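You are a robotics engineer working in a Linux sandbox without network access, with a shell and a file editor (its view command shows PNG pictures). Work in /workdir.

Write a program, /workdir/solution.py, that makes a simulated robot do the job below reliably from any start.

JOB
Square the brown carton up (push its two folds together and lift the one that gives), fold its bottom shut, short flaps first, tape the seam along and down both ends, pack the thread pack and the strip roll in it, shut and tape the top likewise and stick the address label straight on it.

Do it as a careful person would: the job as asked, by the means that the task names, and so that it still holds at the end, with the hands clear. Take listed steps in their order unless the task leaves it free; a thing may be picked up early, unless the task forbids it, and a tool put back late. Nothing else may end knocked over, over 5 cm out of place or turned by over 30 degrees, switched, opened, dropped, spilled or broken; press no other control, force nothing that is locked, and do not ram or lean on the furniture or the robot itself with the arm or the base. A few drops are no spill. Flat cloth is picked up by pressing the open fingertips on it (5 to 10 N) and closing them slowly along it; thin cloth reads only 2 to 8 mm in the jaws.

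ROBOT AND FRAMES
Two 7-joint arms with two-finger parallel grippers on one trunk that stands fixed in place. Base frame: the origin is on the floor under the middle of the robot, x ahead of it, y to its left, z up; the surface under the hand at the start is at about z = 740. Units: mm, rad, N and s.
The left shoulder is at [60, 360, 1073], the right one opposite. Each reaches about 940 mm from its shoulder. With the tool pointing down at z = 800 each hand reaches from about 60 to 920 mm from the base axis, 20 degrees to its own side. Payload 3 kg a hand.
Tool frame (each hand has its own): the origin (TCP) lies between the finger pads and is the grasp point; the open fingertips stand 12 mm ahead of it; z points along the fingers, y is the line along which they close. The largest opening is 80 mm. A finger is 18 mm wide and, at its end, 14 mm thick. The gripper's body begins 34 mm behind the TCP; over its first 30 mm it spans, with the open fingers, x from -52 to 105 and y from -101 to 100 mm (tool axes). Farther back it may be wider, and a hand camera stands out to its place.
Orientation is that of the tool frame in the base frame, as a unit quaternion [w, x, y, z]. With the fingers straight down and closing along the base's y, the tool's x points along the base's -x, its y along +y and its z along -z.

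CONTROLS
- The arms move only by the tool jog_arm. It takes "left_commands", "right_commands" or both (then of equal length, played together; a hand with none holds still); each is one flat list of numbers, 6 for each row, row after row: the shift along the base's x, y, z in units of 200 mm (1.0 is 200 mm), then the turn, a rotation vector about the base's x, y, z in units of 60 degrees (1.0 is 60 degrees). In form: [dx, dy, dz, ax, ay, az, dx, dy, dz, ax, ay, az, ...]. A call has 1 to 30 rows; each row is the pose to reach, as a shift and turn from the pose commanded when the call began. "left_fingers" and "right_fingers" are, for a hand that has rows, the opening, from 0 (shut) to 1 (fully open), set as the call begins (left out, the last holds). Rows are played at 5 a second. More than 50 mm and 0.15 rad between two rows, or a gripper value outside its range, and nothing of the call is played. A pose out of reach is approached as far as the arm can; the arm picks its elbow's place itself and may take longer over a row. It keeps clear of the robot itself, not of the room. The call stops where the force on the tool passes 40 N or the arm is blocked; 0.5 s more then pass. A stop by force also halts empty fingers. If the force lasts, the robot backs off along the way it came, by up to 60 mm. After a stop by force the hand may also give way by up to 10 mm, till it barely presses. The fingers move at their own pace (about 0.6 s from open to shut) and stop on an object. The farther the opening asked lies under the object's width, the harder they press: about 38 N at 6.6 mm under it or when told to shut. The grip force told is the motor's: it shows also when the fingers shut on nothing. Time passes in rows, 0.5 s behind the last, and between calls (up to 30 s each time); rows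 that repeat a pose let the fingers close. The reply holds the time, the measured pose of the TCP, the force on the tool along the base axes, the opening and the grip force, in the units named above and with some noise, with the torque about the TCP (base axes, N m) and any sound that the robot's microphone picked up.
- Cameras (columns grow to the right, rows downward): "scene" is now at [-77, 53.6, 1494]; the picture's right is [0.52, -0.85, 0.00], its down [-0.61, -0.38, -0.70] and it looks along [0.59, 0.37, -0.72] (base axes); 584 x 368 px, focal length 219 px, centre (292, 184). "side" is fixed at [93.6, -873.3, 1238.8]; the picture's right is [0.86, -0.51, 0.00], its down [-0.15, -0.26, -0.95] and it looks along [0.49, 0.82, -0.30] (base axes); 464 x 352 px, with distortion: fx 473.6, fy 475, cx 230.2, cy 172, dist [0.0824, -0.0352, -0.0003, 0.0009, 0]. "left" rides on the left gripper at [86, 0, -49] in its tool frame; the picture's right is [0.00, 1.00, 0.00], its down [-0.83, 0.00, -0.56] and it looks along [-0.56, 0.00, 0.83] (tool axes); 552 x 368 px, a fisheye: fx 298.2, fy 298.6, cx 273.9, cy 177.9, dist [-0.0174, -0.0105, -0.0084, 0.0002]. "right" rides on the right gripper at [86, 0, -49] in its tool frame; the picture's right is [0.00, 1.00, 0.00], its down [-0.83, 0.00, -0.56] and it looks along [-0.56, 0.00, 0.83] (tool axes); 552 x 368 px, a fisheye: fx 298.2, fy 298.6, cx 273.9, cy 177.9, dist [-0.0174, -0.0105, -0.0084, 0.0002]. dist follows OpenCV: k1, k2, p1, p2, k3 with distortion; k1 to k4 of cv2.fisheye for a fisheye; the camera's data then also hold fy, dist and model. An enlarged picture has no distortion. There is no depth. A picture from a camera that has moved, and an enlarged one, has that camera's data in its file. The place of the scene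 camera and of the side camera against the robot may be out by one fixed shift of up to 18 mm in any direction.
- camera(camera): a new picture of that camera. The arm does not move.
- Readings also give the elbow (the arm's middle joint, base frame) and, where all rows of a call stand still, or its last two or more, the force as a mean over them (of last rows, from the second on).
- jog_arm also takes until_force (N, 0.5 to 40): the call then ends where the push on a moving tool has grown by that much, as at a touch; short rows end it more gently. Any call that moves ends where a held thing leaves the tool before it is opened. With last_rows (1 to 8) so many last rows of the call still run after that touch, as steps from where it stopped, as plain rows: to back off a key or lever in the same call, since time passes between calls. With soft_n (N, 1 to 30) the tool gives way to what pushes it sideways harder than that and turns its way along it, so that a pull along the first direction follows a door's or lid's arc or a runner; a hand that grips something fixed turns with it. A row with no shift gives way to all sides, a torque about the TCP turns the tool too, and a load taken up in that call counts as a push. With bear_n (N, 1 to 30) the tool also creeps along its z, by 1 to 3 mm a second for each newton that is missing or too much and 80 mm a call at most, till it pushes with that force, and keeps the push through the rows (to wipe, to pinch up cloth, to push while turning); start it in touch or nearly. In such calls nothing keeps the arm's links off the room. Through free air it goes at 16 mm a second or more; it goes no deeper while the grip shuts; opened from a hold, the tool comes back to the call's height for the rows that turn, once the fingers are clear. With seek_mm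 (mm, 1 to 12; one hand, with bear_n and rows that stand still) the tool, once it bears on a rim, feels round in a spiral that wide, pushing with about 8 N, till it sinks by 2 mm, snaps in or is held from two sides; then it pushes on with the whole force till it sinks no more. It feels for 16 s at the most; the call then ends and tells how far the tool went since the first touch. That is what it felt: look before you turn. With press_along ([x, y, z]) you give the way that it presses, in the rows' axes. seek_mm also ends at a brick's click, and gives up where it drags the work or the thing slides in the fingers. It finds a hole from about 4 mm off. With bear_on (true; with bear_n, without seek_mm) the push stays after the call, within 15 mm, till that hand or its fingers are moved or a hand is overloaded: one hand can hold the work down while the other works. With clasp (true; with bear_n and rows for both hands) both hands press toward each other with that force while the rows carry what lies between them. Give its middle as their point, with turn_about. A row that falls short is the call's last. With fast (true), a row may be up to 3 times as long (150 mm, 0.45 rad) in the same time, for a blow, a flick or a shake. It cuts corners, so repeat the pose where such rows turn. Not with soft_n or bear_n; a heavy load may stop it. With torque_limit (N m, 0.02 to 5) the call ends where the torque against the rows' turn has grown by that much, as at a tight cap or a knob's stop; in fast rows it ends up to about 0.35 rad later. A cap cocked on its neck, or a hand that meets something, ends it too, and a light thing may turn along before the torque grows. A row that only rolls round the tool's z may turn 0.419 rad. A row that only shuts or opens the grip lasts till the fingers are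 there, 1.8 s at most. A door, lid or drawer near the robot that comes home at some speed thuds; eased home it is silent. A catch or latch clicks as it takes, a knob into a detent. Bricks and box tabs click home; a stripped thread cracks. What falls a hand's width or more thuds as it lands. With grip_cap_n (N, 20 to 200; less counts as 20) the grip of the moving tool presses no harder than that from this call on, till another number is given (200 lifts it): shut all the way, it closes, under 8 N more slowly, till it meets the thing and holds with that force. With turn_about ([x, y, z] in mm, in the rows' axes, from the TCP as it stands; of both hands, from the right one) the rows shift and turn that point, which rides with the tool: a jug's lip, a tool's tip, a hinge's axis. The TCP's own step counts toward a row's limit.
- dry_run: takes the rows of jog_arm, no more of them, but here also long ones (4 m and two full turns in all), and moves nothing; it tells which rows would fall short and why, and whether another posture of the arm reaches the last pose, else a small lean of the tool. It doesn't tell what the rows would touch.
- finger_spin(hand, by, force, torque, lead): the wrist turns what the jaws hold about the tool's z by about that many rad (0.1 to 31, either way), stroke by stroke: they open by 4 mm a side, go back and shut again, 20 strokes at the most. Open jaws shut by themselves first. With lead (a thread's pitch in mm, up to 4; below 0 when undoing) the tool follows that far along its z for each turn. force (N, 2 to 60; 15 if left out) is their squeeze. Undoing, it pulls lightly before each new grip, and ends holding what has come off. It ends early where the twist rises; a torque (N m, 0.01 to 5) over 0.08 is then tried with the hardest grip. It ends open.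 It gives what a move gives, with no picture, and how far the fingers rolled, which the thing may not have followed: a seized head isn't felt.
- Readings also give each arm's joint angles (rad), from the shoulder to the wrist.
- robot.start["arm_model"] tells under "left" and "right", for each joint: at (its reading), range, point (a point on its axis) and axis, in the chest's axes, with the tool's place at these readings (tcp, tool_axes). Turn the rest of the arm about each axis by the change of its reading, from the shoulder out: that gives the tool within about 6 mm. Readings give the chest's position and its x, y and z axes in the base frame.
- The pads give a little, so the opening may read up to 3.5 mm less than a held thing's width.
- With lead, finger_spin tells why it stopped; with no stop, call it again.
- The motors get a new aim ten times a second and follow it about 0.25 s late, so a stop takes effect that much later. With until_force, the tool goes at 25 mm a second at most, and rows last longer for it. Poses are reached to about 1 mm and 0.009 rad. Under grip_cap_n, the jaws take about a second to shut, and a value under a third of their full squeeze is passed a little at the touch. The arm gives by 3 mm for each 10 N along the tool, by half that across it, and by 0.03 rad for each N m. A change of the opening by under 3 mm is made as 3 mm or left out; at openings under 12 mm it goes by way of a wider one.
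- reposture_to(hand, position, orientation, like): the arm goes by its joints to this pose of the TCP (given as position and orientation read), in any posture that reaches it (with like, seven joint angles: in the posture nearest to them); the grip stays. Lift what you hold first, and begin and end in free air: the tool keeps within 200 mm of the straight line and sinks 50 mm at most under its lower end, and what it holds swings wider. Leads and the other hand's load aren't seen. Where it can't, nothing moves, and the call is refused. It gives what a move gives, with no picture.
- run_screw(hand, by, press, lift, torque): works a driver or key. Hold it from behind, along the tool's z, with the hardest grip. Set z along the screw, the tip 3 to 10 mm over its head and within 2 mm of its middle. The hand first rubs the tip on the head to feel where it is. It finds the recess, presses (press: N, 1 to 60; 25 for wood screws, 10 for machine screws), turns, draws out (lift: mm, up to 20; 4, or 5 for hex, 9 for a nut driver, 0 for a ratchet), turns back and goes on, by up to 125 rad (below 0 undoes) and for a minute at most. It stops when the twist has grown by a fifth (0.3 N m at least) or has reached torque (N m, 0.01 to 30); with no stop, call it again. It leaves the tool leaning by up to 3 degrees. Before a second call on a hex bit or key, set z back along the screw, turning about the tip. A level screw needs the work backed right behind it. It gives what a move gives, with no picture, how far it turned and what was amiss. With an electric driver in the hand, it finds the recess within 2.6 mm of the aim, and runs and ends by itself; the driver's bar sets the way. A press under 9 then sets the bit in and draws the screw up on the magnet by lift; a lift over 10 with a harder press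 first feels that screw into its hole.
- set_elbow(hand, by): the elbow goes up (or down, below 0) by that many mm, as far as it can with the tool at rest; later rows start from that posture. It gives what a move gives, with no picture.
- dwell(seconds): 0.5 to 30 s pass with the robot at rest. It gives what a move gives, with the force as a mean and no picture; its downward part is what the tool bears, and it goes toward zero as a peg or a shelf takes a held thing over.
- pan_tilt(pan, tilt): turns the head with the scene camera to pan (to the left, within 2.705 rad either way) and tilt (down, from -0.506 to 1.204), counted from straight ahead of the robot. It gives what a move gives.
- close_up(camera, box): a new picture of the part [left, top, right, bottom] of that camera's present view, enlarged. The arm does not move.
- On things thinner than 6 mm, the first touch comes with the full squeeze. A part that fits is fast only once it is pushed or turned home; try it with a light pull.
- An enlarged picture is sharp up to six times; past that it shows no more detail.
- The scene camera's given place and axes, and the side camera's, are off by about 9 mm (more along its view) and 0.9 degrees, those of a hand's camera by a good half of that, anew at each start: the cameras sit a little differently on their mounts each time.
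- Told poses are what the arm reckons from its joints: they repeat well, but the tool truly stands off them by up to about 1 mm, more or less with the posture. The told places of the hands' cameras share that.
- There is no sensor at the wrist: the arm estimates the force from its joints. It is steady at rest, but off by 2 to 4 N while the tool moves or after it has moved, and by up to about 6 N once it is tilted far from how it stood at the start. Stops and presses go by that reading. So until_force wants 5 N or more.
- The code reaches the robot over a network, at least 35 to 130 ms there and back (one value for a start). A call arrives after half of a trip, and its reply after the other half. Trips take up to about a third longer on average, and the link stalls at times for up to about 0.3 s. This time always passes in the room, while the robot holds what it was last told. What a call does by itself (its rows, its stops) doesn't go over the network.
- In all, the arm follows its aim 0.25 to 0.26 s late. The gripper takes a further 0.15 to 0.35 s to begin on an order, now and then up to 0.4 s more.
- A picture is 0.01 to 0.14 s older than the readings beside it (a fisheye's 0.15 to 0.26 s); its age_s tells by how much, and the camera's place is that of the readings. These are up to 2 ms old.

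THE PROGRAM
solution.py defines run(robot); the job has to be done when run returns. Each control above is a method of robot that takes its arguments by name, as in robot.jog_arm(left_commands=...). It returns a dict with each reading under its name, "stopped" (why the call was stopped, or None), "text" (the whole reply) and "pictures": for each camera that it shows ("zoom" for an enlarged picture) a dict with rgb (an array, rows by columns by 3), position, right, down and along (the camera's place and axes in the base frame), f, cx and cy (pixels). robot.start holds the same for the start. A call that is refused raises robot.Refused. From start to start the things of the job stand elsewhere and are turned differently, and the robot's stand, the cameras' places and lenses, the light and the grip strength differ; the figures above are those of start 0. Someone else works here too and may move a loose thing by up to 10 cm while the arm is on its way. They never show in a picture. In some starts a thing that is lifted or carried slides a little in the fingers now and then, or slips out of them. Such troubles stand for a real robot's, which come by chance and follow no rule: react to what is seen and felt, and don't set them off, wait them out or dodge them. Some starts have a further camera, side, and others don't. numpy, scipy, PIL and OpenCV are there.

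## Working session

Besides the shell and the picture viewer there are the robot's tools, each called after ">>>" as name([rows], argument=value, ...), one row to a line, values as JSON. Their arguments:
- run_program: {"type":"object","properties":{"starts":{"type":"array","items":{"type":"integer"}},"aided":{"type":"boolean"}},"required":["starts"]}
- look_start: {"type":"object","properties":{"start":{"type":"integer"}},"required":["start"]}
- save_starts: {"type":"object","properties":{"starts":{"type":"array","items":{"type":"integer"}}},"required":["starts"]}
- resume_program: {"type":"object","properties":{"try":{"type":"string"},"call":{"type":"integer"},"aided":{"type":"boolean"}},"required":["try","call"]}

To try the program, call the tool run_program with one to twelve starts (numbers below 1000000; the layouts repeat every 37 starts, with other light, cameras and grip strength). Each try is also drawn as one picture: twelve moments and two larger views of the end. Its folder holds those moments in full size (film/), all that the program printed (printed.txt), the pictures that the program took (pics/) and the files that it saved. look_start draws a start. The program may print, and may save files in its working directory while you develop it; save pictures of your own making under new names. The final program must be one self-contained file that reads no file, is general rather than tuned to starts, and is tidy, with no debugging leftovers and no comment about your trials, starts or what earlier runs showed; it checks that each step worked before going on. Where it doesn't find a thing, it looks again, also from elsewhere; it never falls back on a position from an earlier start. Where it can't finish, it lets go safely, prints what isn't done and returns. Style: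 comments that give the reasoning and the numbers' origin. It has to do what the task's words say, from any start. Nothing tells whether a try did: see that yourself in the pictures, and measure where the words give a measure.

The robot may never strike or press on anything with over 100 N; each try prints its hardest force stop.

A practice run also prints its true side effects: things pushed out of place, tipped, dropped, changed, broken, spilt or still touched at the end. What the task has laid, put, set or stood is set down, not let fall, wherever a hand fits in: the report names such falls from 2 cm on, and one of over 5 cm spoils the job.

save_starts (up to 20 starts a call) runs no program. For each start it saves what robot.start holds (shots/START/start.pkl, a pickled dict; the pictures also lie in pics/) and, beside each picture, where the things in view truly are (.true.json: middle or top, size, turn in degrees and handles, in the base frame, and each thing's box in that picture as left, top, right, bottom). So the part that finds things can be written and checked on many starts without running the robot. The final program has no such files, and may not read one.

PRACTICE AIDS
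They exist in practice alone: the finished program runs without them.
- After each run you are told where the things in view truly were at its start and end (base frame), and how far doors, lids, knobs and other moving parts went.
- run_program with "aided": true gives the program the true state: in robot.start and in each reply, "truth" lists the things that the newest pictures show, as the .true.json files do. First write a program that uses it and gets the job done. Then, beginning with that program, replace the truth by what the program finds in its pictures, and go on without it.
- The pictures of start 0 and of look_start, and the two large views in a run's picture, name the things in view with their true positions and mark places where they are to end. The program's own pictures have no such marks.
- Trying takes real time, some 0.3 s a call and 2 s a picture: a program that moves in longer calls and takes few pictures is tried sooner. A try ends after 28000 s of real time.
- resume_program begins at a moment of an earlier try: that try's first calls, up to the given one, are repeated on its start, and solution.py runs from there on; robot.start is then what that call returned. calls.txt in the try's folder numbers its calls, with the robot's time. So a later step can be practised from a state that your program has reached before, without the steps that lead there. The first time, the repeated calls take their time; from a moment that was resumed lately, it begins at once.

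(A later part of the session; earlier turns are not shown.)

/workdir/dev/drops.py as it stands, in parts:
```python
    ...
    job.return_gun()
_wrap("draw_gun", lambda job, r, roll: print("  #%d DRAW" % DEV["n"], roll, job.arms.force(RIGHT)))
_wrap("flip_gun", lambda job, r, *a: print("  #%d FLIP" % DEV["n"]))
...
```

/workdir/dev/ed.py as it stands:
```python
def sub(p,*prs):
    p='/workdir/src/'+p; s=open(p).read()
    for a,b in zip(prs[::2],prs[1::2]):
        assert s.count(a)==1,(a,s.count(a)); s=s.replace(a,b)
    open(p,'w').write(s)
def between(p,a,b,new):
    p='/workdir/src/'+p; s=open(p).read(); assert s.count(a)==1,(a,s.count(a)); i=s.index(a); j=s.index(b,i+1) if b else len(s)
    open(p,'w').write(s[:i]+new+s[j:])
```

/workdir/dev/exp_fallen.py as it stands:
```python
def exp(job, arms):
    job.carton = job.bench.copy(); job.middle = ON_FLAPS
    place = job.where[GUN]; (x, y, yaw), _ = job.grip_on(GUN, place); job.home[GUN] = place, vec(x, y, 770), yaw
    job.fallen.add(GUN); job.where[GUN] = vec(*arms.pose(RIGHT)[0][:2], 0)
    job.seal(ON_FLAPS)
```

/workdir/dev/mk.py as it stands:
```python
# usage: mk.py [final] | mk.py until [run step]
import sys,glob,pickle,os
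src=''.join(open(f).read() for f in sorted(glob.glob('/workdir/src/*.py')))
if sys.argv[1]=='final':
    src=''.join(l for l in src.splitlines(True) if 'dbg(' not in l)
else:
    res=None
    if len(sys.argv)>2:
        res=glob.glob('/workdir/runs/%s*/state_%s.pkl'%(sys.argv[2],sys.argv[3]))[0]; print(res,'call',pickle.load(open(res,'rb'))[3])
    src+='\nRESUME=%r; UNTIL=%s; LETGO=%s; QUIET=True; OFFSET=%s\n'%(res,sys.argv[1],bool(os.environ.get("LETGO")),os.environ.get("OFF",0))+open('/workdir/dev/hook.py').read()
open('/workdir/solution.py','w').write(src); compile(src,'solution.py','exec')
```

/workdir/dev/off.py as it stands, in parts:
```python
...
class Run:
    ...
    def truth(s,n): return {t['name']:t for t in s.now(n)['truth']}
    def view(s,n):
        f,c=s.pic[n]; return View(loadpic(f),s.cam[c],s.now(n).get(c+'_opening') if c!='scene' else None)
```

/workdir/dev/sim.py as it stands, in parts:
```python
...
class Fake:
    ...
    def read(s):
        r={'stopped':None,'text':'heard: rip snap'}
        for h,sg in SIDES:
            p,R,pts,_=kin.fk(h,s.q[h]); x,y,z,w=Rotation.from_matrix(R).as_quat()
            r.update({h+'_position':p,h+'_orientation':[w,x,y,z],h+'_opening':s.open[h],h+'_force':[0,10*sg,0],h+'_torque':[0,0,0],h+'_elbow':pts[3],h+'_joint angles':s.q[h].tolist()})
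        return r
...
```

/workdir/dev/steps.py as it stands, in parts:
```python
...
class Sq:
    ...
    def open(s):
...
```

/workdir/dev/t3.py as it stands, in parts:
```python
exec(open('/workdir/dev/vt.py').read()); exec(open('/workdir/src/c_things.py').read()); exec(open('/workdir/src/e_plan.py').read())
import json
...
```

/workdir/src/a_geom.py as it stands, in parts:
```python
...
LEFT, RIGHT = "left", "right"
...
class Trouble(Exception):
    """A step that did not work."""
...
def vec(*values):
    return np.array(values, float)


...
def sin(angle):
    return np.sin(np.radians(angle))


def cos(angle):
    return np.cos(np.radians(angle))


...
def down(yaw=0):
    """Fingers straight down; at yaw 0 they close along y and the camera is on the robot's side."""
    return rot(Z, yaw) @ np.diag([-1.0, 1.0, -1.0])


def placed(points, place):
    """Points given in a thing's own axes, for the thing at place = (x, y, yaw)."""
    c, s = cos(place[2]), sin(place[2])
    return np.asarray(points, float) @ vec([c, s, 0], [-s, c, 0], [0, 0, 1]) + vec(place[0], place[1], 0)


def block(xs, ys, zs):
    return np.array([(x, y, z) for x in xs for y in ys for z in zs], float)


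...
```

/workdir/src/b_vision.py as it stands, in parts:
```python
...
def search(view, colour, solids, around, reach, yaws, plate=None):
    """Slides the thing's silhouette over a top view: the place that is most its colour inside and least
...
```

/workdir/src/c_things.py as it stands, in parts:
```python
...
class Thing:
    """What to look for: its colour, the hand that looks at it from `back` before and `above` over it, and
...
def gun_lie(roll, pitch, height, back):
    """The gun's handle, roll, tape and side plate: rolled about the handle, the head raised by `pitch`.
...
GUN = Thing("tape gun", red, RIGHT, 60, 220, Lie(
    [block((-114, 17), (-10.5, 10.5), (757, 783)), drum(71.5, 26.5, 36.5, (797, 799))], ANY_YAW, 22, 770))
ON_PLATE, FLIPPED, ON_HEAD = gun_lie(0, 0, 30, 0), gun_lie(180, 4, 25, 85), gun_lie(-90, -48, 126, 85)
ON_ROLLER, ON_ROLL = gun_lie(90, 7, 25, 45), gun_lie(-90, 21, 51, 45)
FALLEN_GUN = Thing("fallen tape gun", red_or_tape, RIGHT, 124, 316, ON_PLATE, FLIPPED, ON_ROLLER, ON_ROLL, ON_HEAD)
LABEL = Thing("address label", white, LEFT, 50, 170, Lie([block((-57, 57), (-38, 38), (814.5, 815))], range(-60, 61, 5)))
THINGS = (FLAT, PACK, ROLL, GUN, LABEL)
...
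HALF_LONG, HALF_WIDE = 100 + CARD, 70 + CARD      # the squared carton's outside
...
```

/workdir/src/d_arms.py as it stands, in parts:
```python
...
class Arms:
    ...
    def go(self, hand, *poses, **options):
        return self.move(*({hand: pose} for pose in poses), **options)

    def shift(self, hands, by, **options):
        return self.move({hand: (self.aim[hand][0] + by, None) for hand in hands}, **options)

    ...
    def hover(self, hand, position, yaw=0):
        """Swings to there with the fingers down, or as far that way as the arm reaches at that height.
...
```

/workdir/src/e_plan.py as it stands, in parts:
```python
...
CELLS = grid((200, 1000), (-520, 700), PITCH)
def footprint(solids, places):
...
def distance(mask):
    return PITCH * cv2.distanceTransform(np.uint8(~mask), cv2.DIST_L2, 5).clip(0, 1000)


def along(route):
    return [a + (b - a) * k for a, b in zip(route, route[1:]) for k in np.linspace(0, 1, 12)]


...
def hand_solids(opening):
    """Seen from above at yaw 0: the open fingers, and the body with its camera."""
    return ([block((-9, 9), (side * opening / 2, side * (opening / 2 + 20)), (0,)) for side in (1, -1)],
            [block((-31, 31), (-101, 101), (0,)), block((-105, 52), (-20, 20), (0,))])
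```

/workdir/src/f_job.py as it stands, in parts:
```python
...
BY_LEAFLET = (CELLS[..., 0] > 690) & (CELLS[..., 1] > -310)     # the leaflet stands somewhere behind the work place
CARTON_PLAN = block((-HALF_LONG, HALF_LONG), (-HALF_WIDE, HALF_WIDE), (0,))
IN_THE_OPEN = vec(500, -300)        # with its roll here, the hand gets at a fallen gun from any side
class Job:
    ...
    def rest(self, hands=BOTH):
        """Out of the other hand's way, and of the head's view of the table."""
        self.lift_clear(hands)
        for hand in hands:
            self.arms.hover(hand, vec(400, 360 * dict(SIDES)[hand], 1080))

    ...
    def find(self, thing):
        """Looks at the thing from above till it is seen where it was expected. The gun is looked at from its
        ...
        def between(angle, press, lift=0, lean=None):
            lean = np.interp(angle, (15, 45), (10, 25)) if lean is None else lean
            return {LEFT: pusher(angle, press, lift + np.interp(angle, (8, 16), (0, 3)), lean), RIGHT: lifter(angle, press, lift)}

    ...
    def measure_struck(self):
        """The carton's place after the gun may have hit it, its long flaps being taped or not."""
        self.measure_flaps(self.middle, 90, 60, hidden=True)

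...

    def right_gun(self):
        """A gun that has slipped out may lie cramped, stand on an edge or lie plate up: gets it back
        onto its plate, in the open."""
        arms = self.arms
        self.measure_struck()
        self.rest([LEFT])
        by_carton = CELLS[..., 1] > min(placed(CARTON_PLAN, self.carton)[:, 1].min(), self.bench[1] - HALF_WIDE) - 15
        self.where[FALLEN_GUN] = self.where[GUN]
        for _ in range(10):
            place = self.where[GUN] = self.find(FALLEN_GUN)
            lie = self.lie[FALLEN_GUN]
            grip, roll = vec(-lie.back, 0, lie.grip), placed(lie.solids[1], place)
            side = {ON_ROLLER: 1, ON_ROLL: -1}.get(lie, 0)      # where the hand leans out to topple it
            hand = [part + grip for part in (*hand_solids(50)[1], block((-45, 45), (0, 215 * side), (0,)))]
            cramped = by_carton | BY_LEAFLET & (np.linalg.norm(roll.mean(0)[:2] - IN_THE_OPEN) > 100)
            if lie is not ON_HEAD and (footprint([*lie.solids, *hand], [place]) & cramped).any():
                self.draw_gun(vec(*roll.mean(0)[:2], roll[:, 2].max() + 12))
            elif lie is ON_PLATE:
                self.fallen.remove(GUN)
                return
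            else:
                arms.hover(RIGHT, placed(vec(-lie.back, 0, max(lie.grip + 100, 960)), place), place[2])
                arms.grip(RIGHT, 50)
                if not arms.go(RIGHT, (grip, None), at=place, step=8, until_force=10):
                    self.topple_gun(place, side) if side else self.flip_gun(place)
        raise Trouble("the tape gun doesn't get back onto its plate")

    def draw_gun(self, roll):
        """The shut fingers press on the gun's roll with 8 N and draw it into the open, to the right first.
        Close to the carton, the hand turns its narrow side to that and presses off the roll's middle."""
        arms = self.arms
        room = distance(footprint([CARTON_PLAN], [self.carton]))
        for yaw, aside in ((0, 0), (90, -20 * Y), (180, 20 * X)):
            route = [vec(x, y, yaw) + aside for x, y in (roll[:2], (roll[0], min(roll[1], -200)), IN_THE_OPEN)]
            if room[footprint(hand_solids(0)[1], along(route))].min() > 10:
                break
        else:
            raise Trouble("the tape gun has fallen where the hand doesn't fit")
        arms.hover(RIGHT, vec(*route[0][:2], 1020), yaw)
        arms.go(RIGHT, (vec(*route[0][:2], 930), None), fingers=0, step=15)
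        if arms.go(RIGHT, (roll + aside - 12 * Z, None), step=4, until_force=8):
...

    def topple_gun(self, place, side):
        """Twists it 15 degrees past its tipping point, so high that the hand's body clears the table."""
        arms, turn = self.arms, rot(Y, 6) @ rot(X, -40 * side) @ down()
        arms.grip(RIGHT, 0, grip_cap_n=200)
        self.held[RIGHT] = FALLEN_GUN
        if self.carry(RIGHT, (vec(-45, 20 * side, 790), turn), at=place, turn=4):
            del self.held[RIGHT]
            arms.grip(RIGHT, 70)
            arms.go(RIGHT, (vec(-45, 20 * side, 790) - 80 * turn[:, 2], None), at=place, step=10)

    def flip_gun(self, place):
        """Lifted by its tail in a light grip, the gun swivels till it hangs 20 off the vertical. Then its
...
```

View /tmp/m.png

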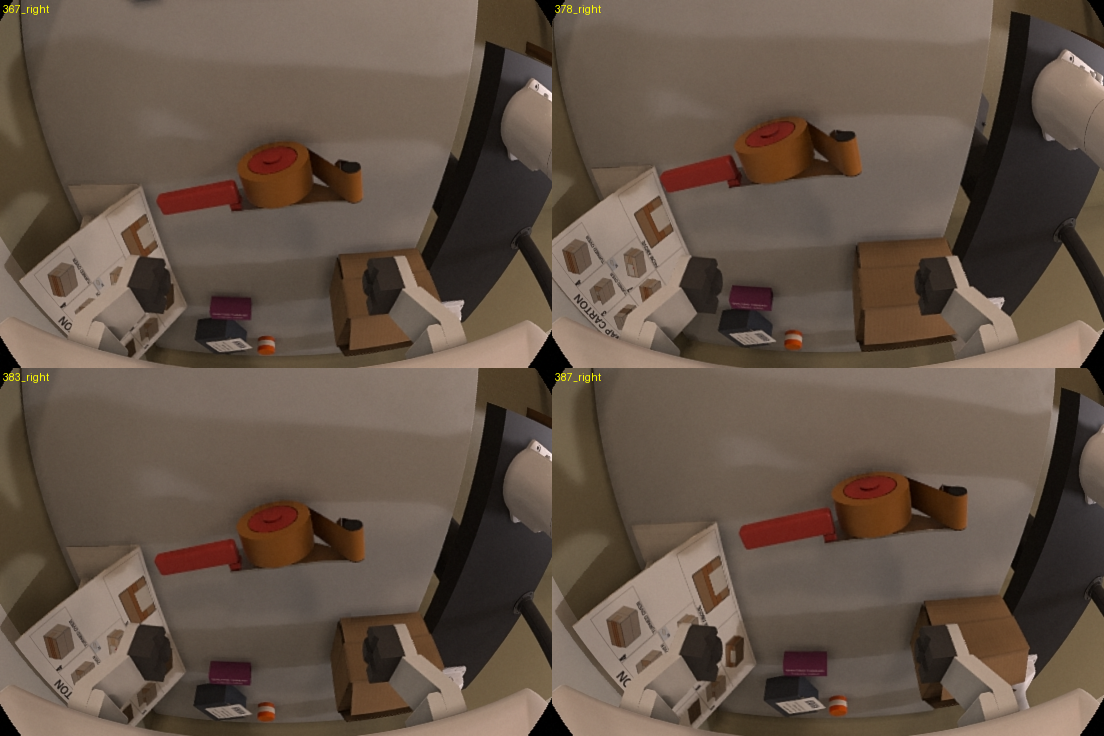

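```bash
cd /workdir; python3 - <<'E'
exec(open('dev/ed.py').read())
sub('c_things.py',"""ON_PLATE, FLIPPED, ON_HEAD = gun_lie(0, 0, 30, 0), gun_lie(180, 4, 25, 85), gun_lie(-90, -48, 126, 85)
ON_ROLLER, ON_ROLL = gun_lie(90, 7, 25, 45), gun_lie(-90, 21, 51, 45)
FALLEN_GUN = Thing("fallen tape gun", red_or_tape, RIGHT, 124, 316, ON_PLATE, FLIPPED, ON_ROLLER, ON_ROLL, ON_HEAD)
""","""ON_PLATE, FLIPPED, ON_ROLLER = gun_lie(0, 0, 30, 0), gun_lie(180, 4, 25, 85), gun_lie(90, 7, 25, 45)
# On its roll it is a wheel, and may stop anywhere between tail down and head down.
ON_ROLL = [gun_lie(-90, pitch, 53 - 73 * sin(pitch) + 25 * cos(pitch), 45) for pitch in (21, 0, -24)]
ON_HEAD = gun_lie(-90, -48, 126, 85)
FALLEN_GUN = Thing("fallen tape gun", red_or_tape, RIGHT, 124, 316, ON_PLATE, FLIPPED, ON_ROLLER, *ON_ROLL, ON_HEAD)
""")
between('f_job.py',"    def right_gun(self):","    def topple_gun(",'''    def right_gun(self):
        """A gun that has slipped out may lie cramped, stand on an edge or lie plate up: gets it back
        onto its plate, in the open."""
        arms = self.arms
        self.measure_struck()
        self.rest([LEFT])
        by_carton = CELLS[..., 1] > min(placed(CARTON_PLAN, self.carton)[:, 1].min(), self.bench[1] - HALF_WIDE) - 15
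        self.where[FALLEN_GUN] = self.where[GUN]
        for _ in range(10):
            place = self.where[GUN] = self.find(FALLEN_GUN)
            lie = self.lie[FALLEN_GUN]
            grip, roll = vec(-lie.back, 0, lie.grip), placed(lie.solids[1], place)
            side = (lie is ON_ROLLER) - (lie in ON_ROLL)        # where the hand leans out to topple it
            hand = [part + grip for part in (*hand_solids(50)[1], block((-45, 45), (0, 215 * side), (0,)))]
            cramped = by_carton | BY_LEAFLET & (np.linalg.norm(roll.mean(0)[:2] - IN_THE_OPEN) > 100)
            try:
                if lie is not ON_HEAD and (footprint([*lie.solids, *hand], [place]) & cramped).any():
                    self.draw_gun(vec(*roll.mean(0)[:2], roll[:, 2].max() + 12))
                elif lie is ON_PLATE:
                    self.fallen.remove(GUN)
                    return
                else:
                    arms.hover(RIGHT, placed(vec(-lie.back, 0, max(lie.grip + 100, 960)), place), place[2])
                    arms.grip(RIGHT, 50)
                    if not arms.go(RIGHT, (grip, None), at=place, step=8, until_force=10):
                        self.topple_gun(place, side) if side else self.flip_gun(place)
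            except Trouble:     # it has rocked or jammed under the hand: look again
                if self.held.pop(RIGHT, None):
                    arms.grip(RIGHT, 70)
        raise Trouble("the tape gun doesn't get back onto its plate")

    def draw_gun(self, roll):
        """The shut fingers press on the gun's roll with 8 N and draw it into the open, to the right first.
        Close to the carton, the hand turns its narrow side to that and presses off the roll's middle."""
        arms = self.arms
        room = distance(footprint([CARTON_PLAN], [self.carton]))
        routes = [[vec(x, y, yaw) + aside for x, y in (roll[:2], (roll[0], min(roll[1], -200)), IN_THE_OPEN)]
                  for yaw, aside in ((0, 0), (90, -20 * Y), (180, 20 * X), (90, -35 * Y), (180, 35 * X))]
        route = max(routes, key=lambda route: min(room[footprint(hand_solids(0)[1], along(route))].min(), 12))
        x, y, yaw = route[0]
        arms.hover(RIGHT, vec(x, y, 1020), yaw)
        arms.go(RIGHT, (vec(x, y, 930), None), fingers=0, step=15)
        if arms.go(RIGHT, (vec(x, y, roll[2] - 12), None), step=4, until_force=8) and arms.aim[RIGHT][0][2] < roll[2] + 15:
            arms.shift([RIGHT], -2.5 * Z, step=0.5, hold=1)     # slowly: the gun is rigid
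            arms.go(RIGHT, *((vec(x, y, arms.aim[RIGHT][0][2]), None) for x, y, _ in route), step=10)
            self.where[FALLEN_GUN][:2] += IN_THE_OPEN - roll[:2]

''')
E
python3 - <<'E'
exec(open('/workdir/dev/off.py').read())
R=Run('114_start24')
for n in (304,319,330,334,338):
    t=R.truth(n)['red tape gun']; print(t['centre'],t['yaw'],t['handles'])
    v=R.view(n); out=[]
    for i,l in enumerate(FALLEN_GUN.lies):
        p,m=search(v,red_or_tape,l.solids,vec(*t['centre']),200,l.yaws,l.plate); p,m=search(v,red_or_tape,l.solids,p,20,l.yaws,l.plate); out.append((round(float(m),2),i,p.round(0).tolist()))
    print('  ',sorted(out)[::-1][:3])
E
grep -n "lie%\|lie" dev/*.py | grep -v "final_v1\|exp_" | head
```

```text
[668.0, 71.0, 789.0] -175.0 [[761.0, 78.0, 772.0]]
   [(0.72, 3, [706.0, 76.0, 185.0]), (0.63, 5, [670.0, 49.0, 150.0]), (0.6, 4, [703.0, 61.0, 165.0])]
[606.0, -254.0, 802.0] -167.0 [[697.0, -233.0, 820.0]]
   [(0.78, 4, [641.0, -243.0, 190.0]), (0.72, 5, [617.0, -267.0, 170.0]), (0.57, 3, [638.0, -225.0, 210.0])]
[606.0, -254.0, 802.0] -167.0 [[697.0, -233.0, 820.0]]
   [(0.74, 4, [641.0, -243.0, 190.0]), (0.64, 6, [587.0, -276.0, 155.0]), (0.64, 5, [623.0, -261.0, 175.0])]
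[606.0, -254.0, 802.0] -167.0 [[697.0, -233.0, 820.0]]
   [(0.77, 4, [641.0, -243.0, 190.0]), (0.71, 5, [623.0, -264.0, 175.0]), (0.57, 3, [638.0, -228.0, 210.0])]
[606.0, -254.0, 802.0] -167.0 [[697.0, -233.0, 820.0]]
   [(0.77, 4, [641.0, -243.0, 190.0]), (0.69, 5, [626.0, -261.0, 180.0]), (0.66, 3, [632.0, -231.0, 205.0])]
dev/final_v0.py:113:        """The image as it lies on a level plane; zero where the camera doesn't see."""
dev/final_v0.py:130:# Each limit lies about half way between the thing's (red, blue) and what surrounds it: table (0, 0),
dev/final_v0.py:228:    """Bends the numbers in `guess` till the silhouette of shape(numbers) lies on the colour's edges in all
dev/final_v0.py:268:    """One way in which a thing may lie: its solids (z from the floor), the yaws to try when looking for it,
dev/final_v0.py:277:    its lies: first the usual one, then any that it may fall into."""
dev/final_v0.py:279:    def __init__(self, name, colour, hand, back, above, *lies):
dev/final_v0.py:280:        self.name, self.colour, self.hand, self.back, self.lies = name, colour, hand, back, lies
dev/final_v0.py:281:        self.solids = lies[0].solids
dev/final_v0.py:286:def gun_lie(roll, pitch, height):
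dev/final_v0.py:297:# At yaw 0 the flat carton's folds lie left and right, and its bottom flaps point at the robot. It has
```

```bash
cd /workdir; python3 - <<'E'
exec(open('dev/ed.py').read())
sub('f_job.py',"""                if self.held.pop(RIGHT, None):
                    arms.grip(RIGHT, 70)
""","""                if self.held.pop(RIGHT, None):
                    arms.go(RIGHT, (vec(*arms.aim[RIGHT][0][:2], 790), None), step=4, until_force=8)
                    arms.grip(RIGHT, 70)
""")
E
python3 dev/multi.py 4 109_start33:258 109_start3:298 109_start24:289 109_start11:333 109_start6:233 < dev/exp_fallen.py
```

```text
(no output)
```

>>> resume_program(try="109_start33", call=258, aided=true)

```text
start 33: the program ran to its end; ended at 797 s after 157 calls; force stops 0; side effects: none; picture: runs/115_start33/film.png
truly, at the start (base frame, mm): brown carton middle [550.0, 52.0, 742.0], turned -94.0 degrees; thread pack middle [655.0, 309.0, 765.0], turned -44.0 degrees; brown carton inside top [510.0, 55.0, 813.0], turned -94.0 degrees; strip roll middle [491.0, 242.0, 765.0], turned 6.0 degrees; address label middle [788.0, 355.0, 815.0], turned -71.0 degrees; brown carton back wall middle [541.0, -88.0, 751.0], turned to 178.0 degrees (shut 90.0, open 0.0); brown carton back bottom flap middle [459.0, -82.0, 751.0], turned to 0.0 degrees (shut 90.0, open 0.0); brown carton left wall middle [552.0, 82.0, 748.0], turned to 2.0 degrees (shut 90.0, open 0.0); brown carton front bottom flap middle [469.0, 57.0, 742.0], turned to 0.0 degrees (shut 90.0, open 0.0); brown carton left bottom flap middle [475.0, 87.0, 748.0], turned to 0.0 degrees (shut 90.0, open 0.0); brown carton back top flap middle [622.0, -93.0, 751.0], turned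 to 0.0 degrees (shut 90.0, open 0.0); brown carton front top flap middle [631.0, 47.0, 742.0], turned to 0.0 degrees (shut 90.0, open 0.0); brown carton left top flap middle [629.0, 77.0, 748.0], turned to 0.0 degrees (shut 90.0, open 0.0); carton leaflet middle [865.0, 7.0, 873.0], turned -100.0 degrees; label feeder middle [813.0, 364.0, 777.0], turned -71.0 degrees
truly, at the end (base frame, mm): brown carton middle [454.0, 132.0, 856.0], turned -180.0 degrees; thread pack middle [655.0, 309.0, 765.0], turned -44.0 degrees; brown carton inside top [454.0, 60.0, 896.0], turned -180.0 degrees; strip roll middle [532.0, 404.0, 765.0], turned 21.0 degrees; address label middle [788.0, 355.0, 815.0], turned -71.0 degrees; brown carton back bottom flap middle [448.0, 24.0, 902.0], turned to 90.4 degrees (shut 90.0, open 0.0); brown carton front bottom flap middle [454.0, 96.0, 902.0], turned to 90.4 degrees (shut 90.0, open 0.0); brown carton back wall middle [448.0, -12.0, 856.0], turned to 92.7 degrees (shut 90.0, open 0.0); brown carton left bottom flap middle [517.0, 62.0, 897.0], turned to 92.6 degrees (shut 90.0, open 0.0); brown carton right bottom flap middle [385.0, 58.0, 896.0], turned to 93.5 degrees (shut 90.0, open 0.0); brown carton right wall middle [349.0, 59.0, 856.0], turned to 87.3 degrees (shut 90.0, open 0.0); brown carton left wall middle [553.0, 60.0, 856.0], turned to 87.3 degrees (shut 90.0, open 0.0); brown carton back top flap middle [448.0, -12.0, 775.0], turned to 0.5 degrees (shut 90.0, open 0.0); brown carton front top flap middle [454.0, 131.0, 775.0], turned to 0.3 degrees (shut 90.0, open 0.0); brown carton right top flap middle [349.0, 59.0, 779.0], turned to 0.0 degrees (shut 90.0, open 0.0); brown carton left top flap middle [553.0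, 60.0, 779.0], turned to 0.0 degrees (shut 90.0, open 0.0)
truly, parts that move: brown carton back wall turns from 90 (shut) to 0 (open) degrees: 178 at the start, 92.5 to 178 on the way, 92.7 at the end; brown carton back bottom flap turns from 90 (shut) to 0 (open) degrees: 0 at the start, 0 to 90.4 on the way, 90.4 at the end; brown carton left wall turns from 90 (shut) to 0 (open) degrees: 2 at the start, 2 to 87.4 on the way, 87.3 at the end; brown carton front bottom flap turns from 90 (shut) to 0 (open) degrees: 0 at the start, 0 to 90.4 on the way, 90.4 at the end; brown carton left bottom flap turns from 90 (shut) to 0 (open) degrees: 0 at the start, 0 to 92.7 on the way, 92.6 at the end; brown carton back top flap turns from 90 (shut) to 0 (open) degrees: 0 at the start, -0.1 to 1.2 on the way, 0.5 at the end; brown carton front top flap turns from 90 (shut) to 0 (open) degrees: 0 at the start, -0.5 to 0.7 on the way, 0.3 at the end; brown carton left top flap turns from 90 (shut) to 0 (open) degrees: 0 at the start, 0 to 0 on the way, 0 at the end
                                                                                                                                                                                                                                                                                                                                                                                                                                                                                                                                                                                                                                                                                                                                                                                                                                                                                                                                                                                                                                                                                                                                                                                                                                                                                                                                                                          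                                                                                                                                                                                                                                                                                                                                                                                                                                                                                                                                                                                                                                                                                                                                                                                                                                                                                                                                                                                                                                                                                                                                                                                                                      END
```

>>> resume_program(try="109_start24", call=289, aided=true)

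```text
start 24: the program ran to its end; ended at 911 s after 150 calls; force stops 1, the hardest at 40 N; side effects: none; picture: runs/116_start24/film.png
truly, at the start (base frame, mm): brown carton middle [671.0, 47.0, 742.0], turned -82.0 degrees; thread pack middle [504.0, 389.0, 765.0], turned 107.0 degrees; brown carton inside top [632.0, 42.0, 813.0], turned -82.0 degrees; strip roll middle [456.0, 222.0, 765.0], turned 135.0 degrees; address label middle [706.0, 319.0, 815.0], turned -66.0 degrees; brown carton back bottom flap middle [610.0, -103.0, 751.0], turned to 0.0 degrees (shut 90.0, open 0.0); brown carton right bottom flap middle [618.0, -132.0, 744.0], turned to -0.0 degrees (shut 90.0, open 0.0); brown carton back wall middle [691.0, -91.0, 751.0], turned to 178.0 degrees (shut 90.0, open 0.0); brown carton right wall middle [695.0, -121.0, 744.0], turned to 2.0 degrees (shut 90.0, open 0.0); brown carton front bottom flap middle [590.0, 36.0, 742.0], turned to 0.0 degrees (shut 90.0, open 0.0); brown carton left bottom flap middle [590.0, 66.0, 748.0], turned to 0.0 degrees (shut 90.0, open 0.0); brown carton left wall middle [666.0, 77.0, 748.0], turned to 2.0 degrees (shut 90.0, open 0.0); brown carton back top flap middle [771.0, -80.0, 751.0], turned to 0.0 degrees (shut 90.0, open 0.0); brown carton right top flap middle [771.0, -110.0, 744.0], turned to -0.0 degrees (shut 90.0, open 0.0); label feeder middle [730.0, 329.0, 777.0], turned -66.0 degrees; brown carton front top flap middle [751.0, 59.0, 742.0], turned to 0.0 degrees (shut 90.0, open 0.0)
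truly, at the end (base frame, mm): brown carton middle [333.0, 131.0, 856.0], turned -179.0 degrees; thread pack middle [687.0, 176.0, 765.0], turned 180.0 degrees; brown carton inside top [334.0, 59.0, 896.0], turned -179.0 degrees; strip roll middle [602.0, 424.0, 765.0], turned 150.0 degrees; address label middle [706.0, 319.0, 815.0], turned -66.0 degrees; red tape gun middle [703.0, -249.0, 794.0], turned -169.0 degrees; orange border strip middle [612.0, -560.0, 751.0], turned -91.0 degrees; brown carton front bottom flap middle [333.0, 104.0, 925.0], turned to 49.8 degrees (shut 90.0, open 0.0); brown carton back wall middle [333.0, -13.0, 856.0], turned to 91.1 degrees (shut 90.0, open 0.0); brown carton back top flap middle [333.0, -13.0, 775.0], turned to -0.1 degrees (shut 90.0, open 0.0); brown carton left bottom flap middle [399.0, 61.0, 895.0], turned to 94.5 degrees (shut 90.0, open 0.0); brown carton back bottom flap middle [333.0, 14.0, 925.0], turned to 49.8 degrees (shut 90.0, open 0.0); brown carton left wall middle [435.0, 61.0, 856.0], turned to 88.9 degrees (shut 90.0, open 0.0); brown carton left top flap middle [434.0, 61.0, 779.0], turned to 1.4 degrees (shut 90.0, open 0.0); orange border strip middle [610.0, -643.0, 751.0], turned -89.0 degrees; brown carton right bottom flap middle [267.0, 57.0, 897.0], turned to 91.7 degrees (shut 90.0, open 0.0)
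truly, parts that move: brown carton back bottom flap turns from 90 (shut) to 0 (open) degrees: 0 at the start, 0 to 49.8 on the way, 49.8 at the end; brown carton right bottom flap turns from 90 (shut) to 0 (open) degrees: -0 at the start, -0 to 91.7 on the way, 91.7 at the end; brown carton back wall turns from 90 (shut) to 0 (open) degrees: 178 at the start, 91.1 to 178 on the way, 91.1 at the end; brown carton right wall turns from 90 (shut) to 0 (open) degrees: 2 at the start, 2 to 88.9 on the way, 88.9 at the end; brown carton front bottom flap turns from 90 (shut) to 0 (open) degrees: 0 at the start, 0 to 49.8 on the way, 49.8 at the end; brown carton left bottom flap turns from 90 (shut) to 0 (open) degrees: 0 at the start, 0 to 94.5 on the way, 94.5 at the end; brown carton left wall turns from 90 (shut) to 0 (open) degrees: 2 at the start, 2 to 88.9 on the way, 88.9 at the end; brown carton back top flap turns from 90 (shut) to 0 (open) degrees: 0 at the start, -0.1 to 0 on the way, -0.1 at the end
                                                                                                                                                                                                                                                                                                                                                                                                                                                                                                                                                                                                                                                                                                                                                                                                                                                                                                                                                                                                                                                                                                                                                                                                                                                                                                                                                                                                                                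                                                                                                                                                                                                                                                                                                                                                                                                                                                                                                                                                                                                                                                                                                                                                                                                                                                                                                                                                                                                                                                                                                                                                                END
```

```bash
cd /workdir; for r in 115_start33 116_start24; do grep -v '^ *$' runs/$r/printed.txt | cut -c1-150 | grep -v "^  File\|^    \| roll (" ; done
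```

```text
  #268 measured [446.1 109.9   7.9  90.   90.   61.5  48.6] 0.69 found [-0.1 -2.9 -7.9] || C [439.0, 183.0, 856.0] y-172.0 t90 bbf:49 btf:0 bw:92 fbf:
  #273 spot fallen tape gun [629.2  52.9 200. ] lie0 tilt0 share 0.69 err [-0.2 -0.9  0. ]
  #277 spot fallen tape gun [631.2  54.9 195. ] lie0 tilt0 share 0.69 err [ 1.8  1.1 -5. ]
  #284 DRAW [567.2  11.9 806. ] [2.8 0.6 1.9]
  #289 spot fallen tape gun [ 542. -231.  215.] lie0 tilt0 share 0.69 err [ 0.5 -1.3  3. ]
  #293 spot tape gun [ 543.1 -231.   212.3] lie0 tilt0 share 0.86 err [ 1.6 -1.3  0.3]
  #294 POSTURE right [-0.0, -0.0, 0.26, 2.38, 0.0, 0.76, -3.45] [0.447, -0.003, -0.188, 2.386, 0.002, 0.759, -3.447]
  #297 spot tape gun [ 541.  -232.4  212.3] lie0 tilt0 share 0.80 err [-0.5 -2.7  0.3]
  #315 measured [445.6 110.2   8.1  90.   90.   65.   48.8] 0.75 found [ 2.5  1.7 -0.2] || C [439.0, 183.0, 856.0] y-172.0 t90 bbf:49 btf:0 bw:92 fbf:
  #322 clasp [-5.8 16.4  1. ] [  2.8 -18.5   2.2] || C [440.0, 182.0, 856.0] y-172.0 t90 bbf:49 btf:0 bw:92 fbf:49 ftf:0 lbf:92 ltf:0 rbf:93 rtf:0 rw:
  #326 REALIGN
  #334 measured [450.5  59.   -0.4  90.   90.   46.9  49.7] 0.78 found [1.5 0.  0.4] || C [453.0, 132.0, 856.0] y-180.0 t90 bbf:49 btf:0 bw:92 fbf:49 
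  #340 spot tape gun [ 738.5 -328.7   -5.5] lie0 tilt0 share 0.97 err [0.8 1.1 0.5]
  #344 spot tape gun [ 738.8 -328.    -5.6] lie0 tilt0 share 0.96 err [1.1 1.8 0.4]
  #352 seat [-0.3  0.   0.6  1.7] 1.00 || C [453.0, 132.0, 856.0] y-180.0 t90 bbf:49 btf:0 bw:92 fbf:49 ftf:0 lbf:92 ltf:0 rbf:93 rtf:0 rw:87
  #356 hold [-2.8  2.9 19.6] || C [453.0, 131.0, 856.0] y-180.0 t90
  #358 seat [-0.4  0.4  0.2  1.8] 0.96 || C [453.0, 131.0, 856.0] y-180.0 t90 bbf:90 btf:0 bw:92 fbf:90 ftf:0 lbf:92 ltf:0 rbf:93 rtf:0 rw:87
  #378 hold [-3.8  1.8 17. ] || C [453.0, 131.0, 856.0] y-180.0 t90
  #386 jog_arm heard: snap
  #409 measured [451.   58.8  -0.6] 0.81 found [ 1.5 -0.8  0.2] || C [454.0, 132.0, 856.0] y-180.0 t90 bbf:90 btf:0 bw:92 fbf:90 ftf:0 lbf:92 ltf:0 lw
  #412 tape [[18 18 18 17 16 15 14 13 13 13 13 12 12 13 13 14 15 14 16 15]] ||
  #412 tape [[16 13 11 12 12 11 11 11 11 11 12]] ||
  #414 tape [[16 17 18 17 17 17 17 17 16 17 16 18 18 17 17 17 18 18 19 16]] ||
  #414 tape [[18 16 16 16 16 15 15 15 15 16 16]] ||
EXP OK
  #299 measured [331.2  59.8   0.6  90.   90.   53.6  48.3] 0.82 found [-17.2  -0.8  -0.6] || C [333.0, 131.0, 856.0] y-179.0 t90 bbf:49 btf:0 bw:91 f
  #304 spot fallen tape gun [705.6  78.5 185. ] lie3 tilt90 share 0.82 err [0.4 5.4 0. ]
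  #308 spot fallen tape gun [707.6  77.5 185. ] lie3 tilt90 share 0.82 err [2.4 4.4 0. ]
  #314 DRAW [630.8  70.8 857.7] [-0.6  1.6  1.7]
  #319 spot fallen tape gun [ 650.8 -240.3  175. ] lie0 tilt90 share 0.82 err [ -4.4  19.4 -17. ]
  #323 spot fallen tape gun [ 655.8 -256.3  190. ] lie3 tilt90 share 0.82 err [ 0.6  3.4 -2. ]
  #328 DRAW [ 579.9 -269.7  857.7] [1.7 2.  3.6]
  #333 spot fallen tape gun [ 658.9 -239.6  180. ] lie0 tilt90 share 0.82 err [ -1.2  15.8 -16. ]
  #337 spot fallen tape gun [ 663.9 -252.6  195. ] lie3 tilt90 share 0.82 err [ 3.8  2.8 -1. ]
  #342 DRAW [ 589.5 -272.6  857.7] [0.6 2.2 1.2]
  #347 spot fallen tape gun [ 669.5 -233.   175. ] lie0 tilt90 share 0.82 err [ -4.4  21.5 -20. ]
  #351 spot fallen tape gun [ 674.5 -252.   195. ] lie3 tilt90 share 0.82 err [0.6 2.5 0. ]
  #355 jog_arm stopped in row 1 (right hand): the force on the tool passed its limit at 40 N (the readings are from after the stop); the commanded pos
  #360 spot fallen tape gun [ 676.5 -250.   195. ] lie3 tilt90 share 0.82 err [2.6 4.5 0. ]
  #365 DRAW [ 602.  -270.   857.7] [0.1 2.  2.6]
  #370 spot fallen tape gun [ 690.5 -248.   195. ] lie3 tilt90 share 0.82 err [2.6 2.5 0. ]
  #374 spot fallen tape gun [ 689.5 -246.   195. ] lie3 tilt90 share 0.82 err [1.6 4.5 0. ]
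  #379 DRAW [ 615.  -266.   857.7] [0.4 2.1 3.1]
  #384 spot fallen tape gun [ 639.5 -284.   125. ] lie6 tilt90 share 0.82 err [-63.2 -37.5  21. ]
  #388 spot fallen tape gun [ 692.5 -225.   175. ] lie0 tilt90 share 0.82 err [-10.2  21.5 -19. ]
  #392 spot fallen tape gun [ 703.5 -244.   195. ] lie3 tilt90 share 0.82 err [0.8 2.5 1. ]
  #397 DRAW [ 629.  -264.   857.7] [-0.1  1.1  3.3]
  #402 spot fallen tape gun [ 720.5 -239.   195. ] lie3 tilt90 share 0.82 err [4.6 4.5 0. ]
  #406 spot fallen tape gun [ 719.5 -240.   195. ] lie3 tilt90 share 0.82 err [3.6 3.5 0. ]
  #411 DRAW [ 645.  -260.   857.7] [1.1 1.2 3.7]
  #416 spot fallen tape gun [ 738.5 -230.   195. ] lie3 tilt90 share 0.82 err [14.6  9.5  0. ]
  #420 spot fallen tape gun [ 722.5 -234.   195. ] lie3 tilt90 share 0.82 err [-1.4  5.5  0. ]
  #425 DRAW [ 648.  -254.   857.7] [-1.6  1.1  3.3]
  #430 spot fallen tape gun [ 738.5 -239.   190. ] lie3 tilt90 share 0.82 err [ 6.3  1.6 -2. ]
  #434 spot fallen tape gun [ 734.5 -237.   190. ] lie3 tilt90 share 0.82 err [ 2.3  3.6 -2. ]
  #439 DRAW [ 658.5 -250.4  857.7] [0.4 1.8 3.2]
Traceback (most recent call last):
<run_path>.Trouble: the tape gun doesn't get back onto its plate
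FAILED the tape gun doesn't get back onto its plate @ 439
```

```bash
cd /workdir; python3 - <<'E'
exec(open('dev/ed.py').read())
between('f_job.py',"    def draw_gun(self, roll):","    def topple_gun(",'''    def draw_gun(self, roll, yaws):
        """Draws the gun into the open by its roll, to the right first. A roll on edge is gripped, at one of the
        `yaws`; else the shut fingers press on it with 8 N, off its middle if the carton leaves no room there."""
        arms, room = self.arms, distance(footprint([CARTON_PLAN], [self.carton]))
        ways = [(yaw, 0, 80) for yaw in yaws if -110 < yaw < 200] + [
            (0, 0, 0), (90, -20 * Y, 0), (180, 20 * X, 0), (90, -35 * Y, 0), (180, 35 * X, 0)]
        routes = [([vec(x, y, yaw) + aside for x, y in (roll[:2], (roll[0], min(roll[1], -200)), IN_THE_OPEN)], opening)
                  for yaw, aside, opening in ways]
        route, opening = max(routes, key=lambda way: min(room[footprint(hand_solids(0)[1], along(way[0]))].min(), 12))
        x, y, yaw = route[0]
        arms.hover(RIGHT, vec(x, y, 1020), yaw)
        arms.go(RIGHT, (vec(x, y, 930), None), fingers=opening, step=15)
        touched = arms.go(RIGHT, (vec(x, y, roll[2] - (20 if opening else 0)), None), step=4, until_force=8)
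        if opening and not touched:
            arms.grip(RIGHT, 0, grip_cap_n=20)
            arms.shift([RIGHT], 3 * Z, step=1.5)
        elif touched and arms.aim[RIGHT][0][2] < roll[2] + 27:
            arms.shift([RIGHT], -2.5 * Z, step=0.5, hold=1)     # slowly: the gun is rigid
        else:
            return
        arms.go(RIGHT, *((vec(x, y, arms.aim[RIGHT][0][2]), None) for x, y, _ in route), step=10)
        arms.grip(RIGHT, opening)
        self.where[FALLEN_GUN][:2] += IN_THE_OPEN - roll[:2]

''')
sub('f_job.py',"self.draw_gun(vec(*roll.mean(0)[:2], roll[:, 2].max() + 12))","self.draw_gun(vec(*roll.mean(0)[:2], roll[:, 2].max()), place[2] + vec(0, 180, -180) if side else ())")
E
sed -i 's/lambda job, r, roll: print/lambda job, r, roll, *a: print/' dev/drops.py; grep -n "draw_gun" dev/*.py | grep -v final_v | cut -c1-160
python3 dev/multi.py 4 109_start33:258 109_start3:298 109_start24:289 109_start11:333 109_start6:233 < dev/exp_fallen.py
```

```text
dev/drops.py:25:_wrap("draw_gun", lambda job, r, roll, *a: print("  #%d DRAW" % DEV["n"], roll, job.arms.force(RIGHT)))
```

>>> resume_program(try="109_start24", call=289, aided=true)

```text
start 24: the program ran to its end; ended at 907 s after 175 calls; force stops 0; side effects: none; picture: runs/117_start24/film.png
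truly, at the start (base frame, mm): brown carton middle [671.0, 47.0, 742.0], turned -82.0 degrees; thread pack middle [504.0, 389.0, 765.0], turned 107.0 degrees; brown carton inside top [632.0, 42.0, 813.0], turned -82.0 degrees; strip roll middle [456.0, 222.0, 765.0], turned 135.0 degrees; address label middle [706.0, 319.0, 815.0], turned -66.0 degrees; brown carton back bottom flap middle [610.0, -103.0, 751.0], turned to 0.0 degrees (shut 90.0, open 0.0); brown carton right bottom flap middle [618.0, -132.0, 744.0], turned to -0.0 degrees (shut 90.0, open 0.0); brown carton back wall middle [691.0, -91.0, 751.0], turned to 178.0 degrees (shut 90.0, open 0.0); brown carton right wall middle [695.0, -121.0, 744.0], turned to 2.0 degrees (shut 90.0, open 0.0); brown carton front bottom flap middle [590.0, 36.0, 742.0], turned to 0.0 degrees (shut 90.0, open 0.0); brown carton left bottom flap middle [590.0, 66.0, 748.0], turned to 0.0 degrees (shut 90.0, open 0.0); brown carton left wall middle [666.0, 77.0, 748.0], turned to 2.0 degrees (shut 90.0, open 0.0); brown carton back top flap middle [771.0, -80.0, 751.0], turned to 0.0 degrees (shut 90.0, open 0.0); brown carton right top flap middle [771.0, -110.0, 744.0], turned to -0.0 degrees (shut 90.0, open 0.0); label feeder middle [730.0, 329.0, 777.0], turned -66.0 degrees; brown carton front top flap middle [751.0, 59.0, 742.0], turned to 0.0 degrees (shut 90.0, open 0.0)
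truly, at the end (base frame, mm): brown carton middle [452.0, 131.0, 856.0], turned -180.0 degrees; thread pack middle [687.0, 176.0, 765.0], turned 180.0 degrees; brown carton inside top [453.0, 59.0, 896.0], turned -180.0 degrees; strip roll middle [602.0, 424.0, 765.0], turned 150.0 degrees; address label middle [706.0, 319.0, 815.0], turned -66.0 degrees; brown carton back bottom flap middle [449.0, 23.0, 902.0], turned to 90.4 degrees (shut 90.0, open 0.0); brown carton front bottom flap middle [452.0, 95.0, 902.0], turned to 90.5 degrees (shut 90.0, open 0.0); brown carton back wall middle [449.0, -13.0, 856.0], turned to 91.6 degrees (shut 90.0, open 0.0); brown carton right bottom flap middle [384.0, 58.0, 897.0], turned to 92.0 degrees (shut 90.0, open 0.0); brown carton left bottom flap middle [517.0, 60.0, 895.0], turned to 94.4 degrees (shut 90.0, open 0.0); brown carton right wall middle [349.0, 58.0, 856.0], turned to 88.4 degrees (shut 90.0, open 0.0); brown carton left wall middle [553.0, 59.0, 856.0], turned to 88.4 degrees (shut 90.0, open 0.0); brown carton back top flap middle [449.0, -13.0, 775.0], turned to 0.8 degrees (shut 90.0, open 0.0); brown carton front top flap middle [452.0, 130.0, 775.0], turned to 0.3 degrees (shut 90.0, open 0.0); brown carton left top flap middle [552.0, 59.0, 779.0], turned to 1.4 degrees (shut 90.0, open 0.0); brown carton right top flap middle [349.0, 59.0, 779.0], turned to 0.0 degrees (shut 90.0, open 0.0)
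truly, parts that move: brown carton back bottom flap turns from 90 (shut) to 0 (open) degrees: 0 at the start, 0 to 90.5 on the way, 90.4 at the end; brown carton right bottom flap turns from 90 (shut) to 0 (open) degrees: -0 at the start, -0 to 92 on the way, 92 at the end; brown carton back wall turns from 90 (shut) to 0 (open) degrees: 178 at the start, 91.1 to 178 on the way, 91.6 at the end; brown carton right wall turns from 90 (shut) to 0 (open) degrees: 2 at the start, 2 to 88.9 on the way, 88.4 at the end; brown carton front bottom flap turns from 90 (shut) to 0 (open) degrees: 0 at the start, 0 to 90.5 on the way, 90.5 at the end; brown carton left bottom flap turns from 90 (shut) to 0 (open) degrees: 0 at the start, 0 to 94.5 on the way, 94.4 at the end; brown carton left wall turns from 90 (shut) to 0 (open) degrees: 2 at the start, 2 to 88.9 on the way, 88.4 at the end; brown carton back top flap turns from 90 (shut) to 0 (open) degrees: 0 at the start, -0.1 to 1.3 on the way, 0.8 at the end
                                                                                                                                                                                                                                                                                                                                                                                                                                                                                                                                                                                                                                                                                                                                                                                                                                                                                                                                                                                                                                                                                                                                                                                                                                                                                                                                                                                                                                   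                                                                                                                                                                                                                                                                                                                                                                                                                                                                                                                                                                                                                                                                                                                                                                                                                                                                                                                                                                                                                                                                                                                                                             END
```

```bash
cd /workdir; r=$(ls runs | tail -1); grep -v '^ *$' runs/$r/printed.txt | cut -c1-130 | grep -v "^  File\|^    \| roll (" 
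```

```text
  #299 measured [330.8  59.5   0.7  90.   90.   55.3  48.5] 0.81 found [-16.8  -0.5  -0.7] || C [333.0, 131.0, 856.0] y-179.0 t90 
  #304 spot fallen tape gun [705.6  75.5 185. ] lie3 tilt90 share 0.81 err [0.4 2.4 0. ]
  #308 spot fallen tape gun [704.6  77.5 185. ] lie3 tilt90 share 0.81 err [-0.6  4.4  0. ]
  #316 DRAW [627.8  70.8 845.7] [-1.2 -0.3  2.2]
  #321 spot fallen tape gun [ 578.8 -291.3  185. ] lie3 tilt90 share 0.81 err [1.6 3.6 0. ]
  #328 TOPPLE
  #333 spot fallen tape gun [ 577.8 -202.3  160. ] lie0 tilt0 share 0.81 err [-2.2  1.5 -1. ]
  #337 spot fallen tape gun [ 576.8 -203.3  160. ] lie0 tilt0 share 0.81 err [-3.2  0.5 -1. ]
  #341 spot tape gun [ 579.5 -204.3  160.9] lie0 tilt0 share 0.97 err [-0.5 -0.5 -0.1]
  #345 spot tape gun [ 580.2 -204.9  161. ] lie0 tilt0 share 0.98 err [ 0.2 -1.1 -0. ]
  #363 measured [332.5  58.9   1.3  90.   90.   47.8  49.7] 0.74 found [ 0.3 -0.5 -0.6] || C [333.0, 131.0, 856.0] y-179.0 t90 bbf
  #370 clasp [-2.  21.4  2.1] [ -1.5 -19.5   7. ] || C [333.0, 131.0, 856.0] y-179.0 t90 bbf:49 btf:0 bw:91 fbf:49 ftf:1 lbf:94 lt
  #374 REALIGN
  #382 measured [450.1  60.1  -0.3  90.   90.   48.2  48.5] 0.89 found [1.9 1.9 0.3] || C [452.0, 132.0, 856.0] y-180.0 t90 bbf:49
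  #388 spot tape gun [ 724.1 -328.   -10.9] lie0 tilt0 share 0.98 err [0.2 1.7 0.1]
  #392 spot tape gun [ 724.2 -328.6  -11.1] lie0 tilt0 share 0.96 err [ 0.2  1.1 -0.1]
  #400 seat [-1.1  2.5  0.7  0.5] 0.86 || C [452.0, 132.0, 856.0] y-180.0 t90 bbf:49 bw:91 fbf:49 ftf:1 lbf:94 ltf:1 rbf:91 rtf:0 
  #404 hold [-3.   1.3 19.8] || C [452.0, 130.0, 856.0] y-180.0 t90
  #406 seat [-1.   3.2  0.3  0.3] 0.87 || C [452.0, 130.0, 856.0] y-180.0 t90 bbf:90 btf:1 bw:91 fbf:90 ftf:0 lbf:94 ltf:1 rbf:91 
  #427 hold [-4.6  2.  16.4] || C [452.0, 130.0, 856.0] y-180.0 t90
  #435 jog_arm heard: snap
  #458 measured [450.1  59.5  -0.5] 0.84 found [-1.  -0.5  0.2] || C [452.0, 131.0, 856.0] y-180.0 t90 bbf:90 btf:0 bw:91 fbf:90 f
  #461 tape [[20 20 19 19 16 15 13 13 13 13 14 13 14 14 15 15 15 17 16 17]] ||
  #461 tape [[14 12 12 10 10 10 11 11 10  9 10]] ||
  #463 tape [[17 18 18 18 19 19 18 18 19 18 19 19 18 18 18 19 20 19 19 21]] ||
  #463 tape [[19 18 18 17 18 17 17 17 17 17 17]] ||
EXP OK
```

```bash
cd /workdir; rm -rf /tmp/src_bak_4; cp -r src /tmp/src_bak_4; python3 dev/mk.py 12; cat dev/q.sh
```

```text
# q.sh glob : one line per run of the notable events
cd /workdir; for R in $(ls -d runs/$1); do echo -n "== ${R#runs/} "; grep -E "${2:-KINDS|DROP|RECOVERED|FAILED|SLIP|DRAW|FLIP|TOPPLE|REALIGN|REFUSED|EXP OK|stopped in|spot fallen}" $R/printed.txt | grep -v "run_path\|print(" | sed 's/ bbf.*//; s/; the commanded pose.*//; s/spot fallen tape gun/G/; s/ share.*//; s/(the readings.*//; s/\.[0-9]*//g; s/  */ /g' | cut -c1-130 | tr '\n' '|' | cut -c1-${3:-1500}; echo; done
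```

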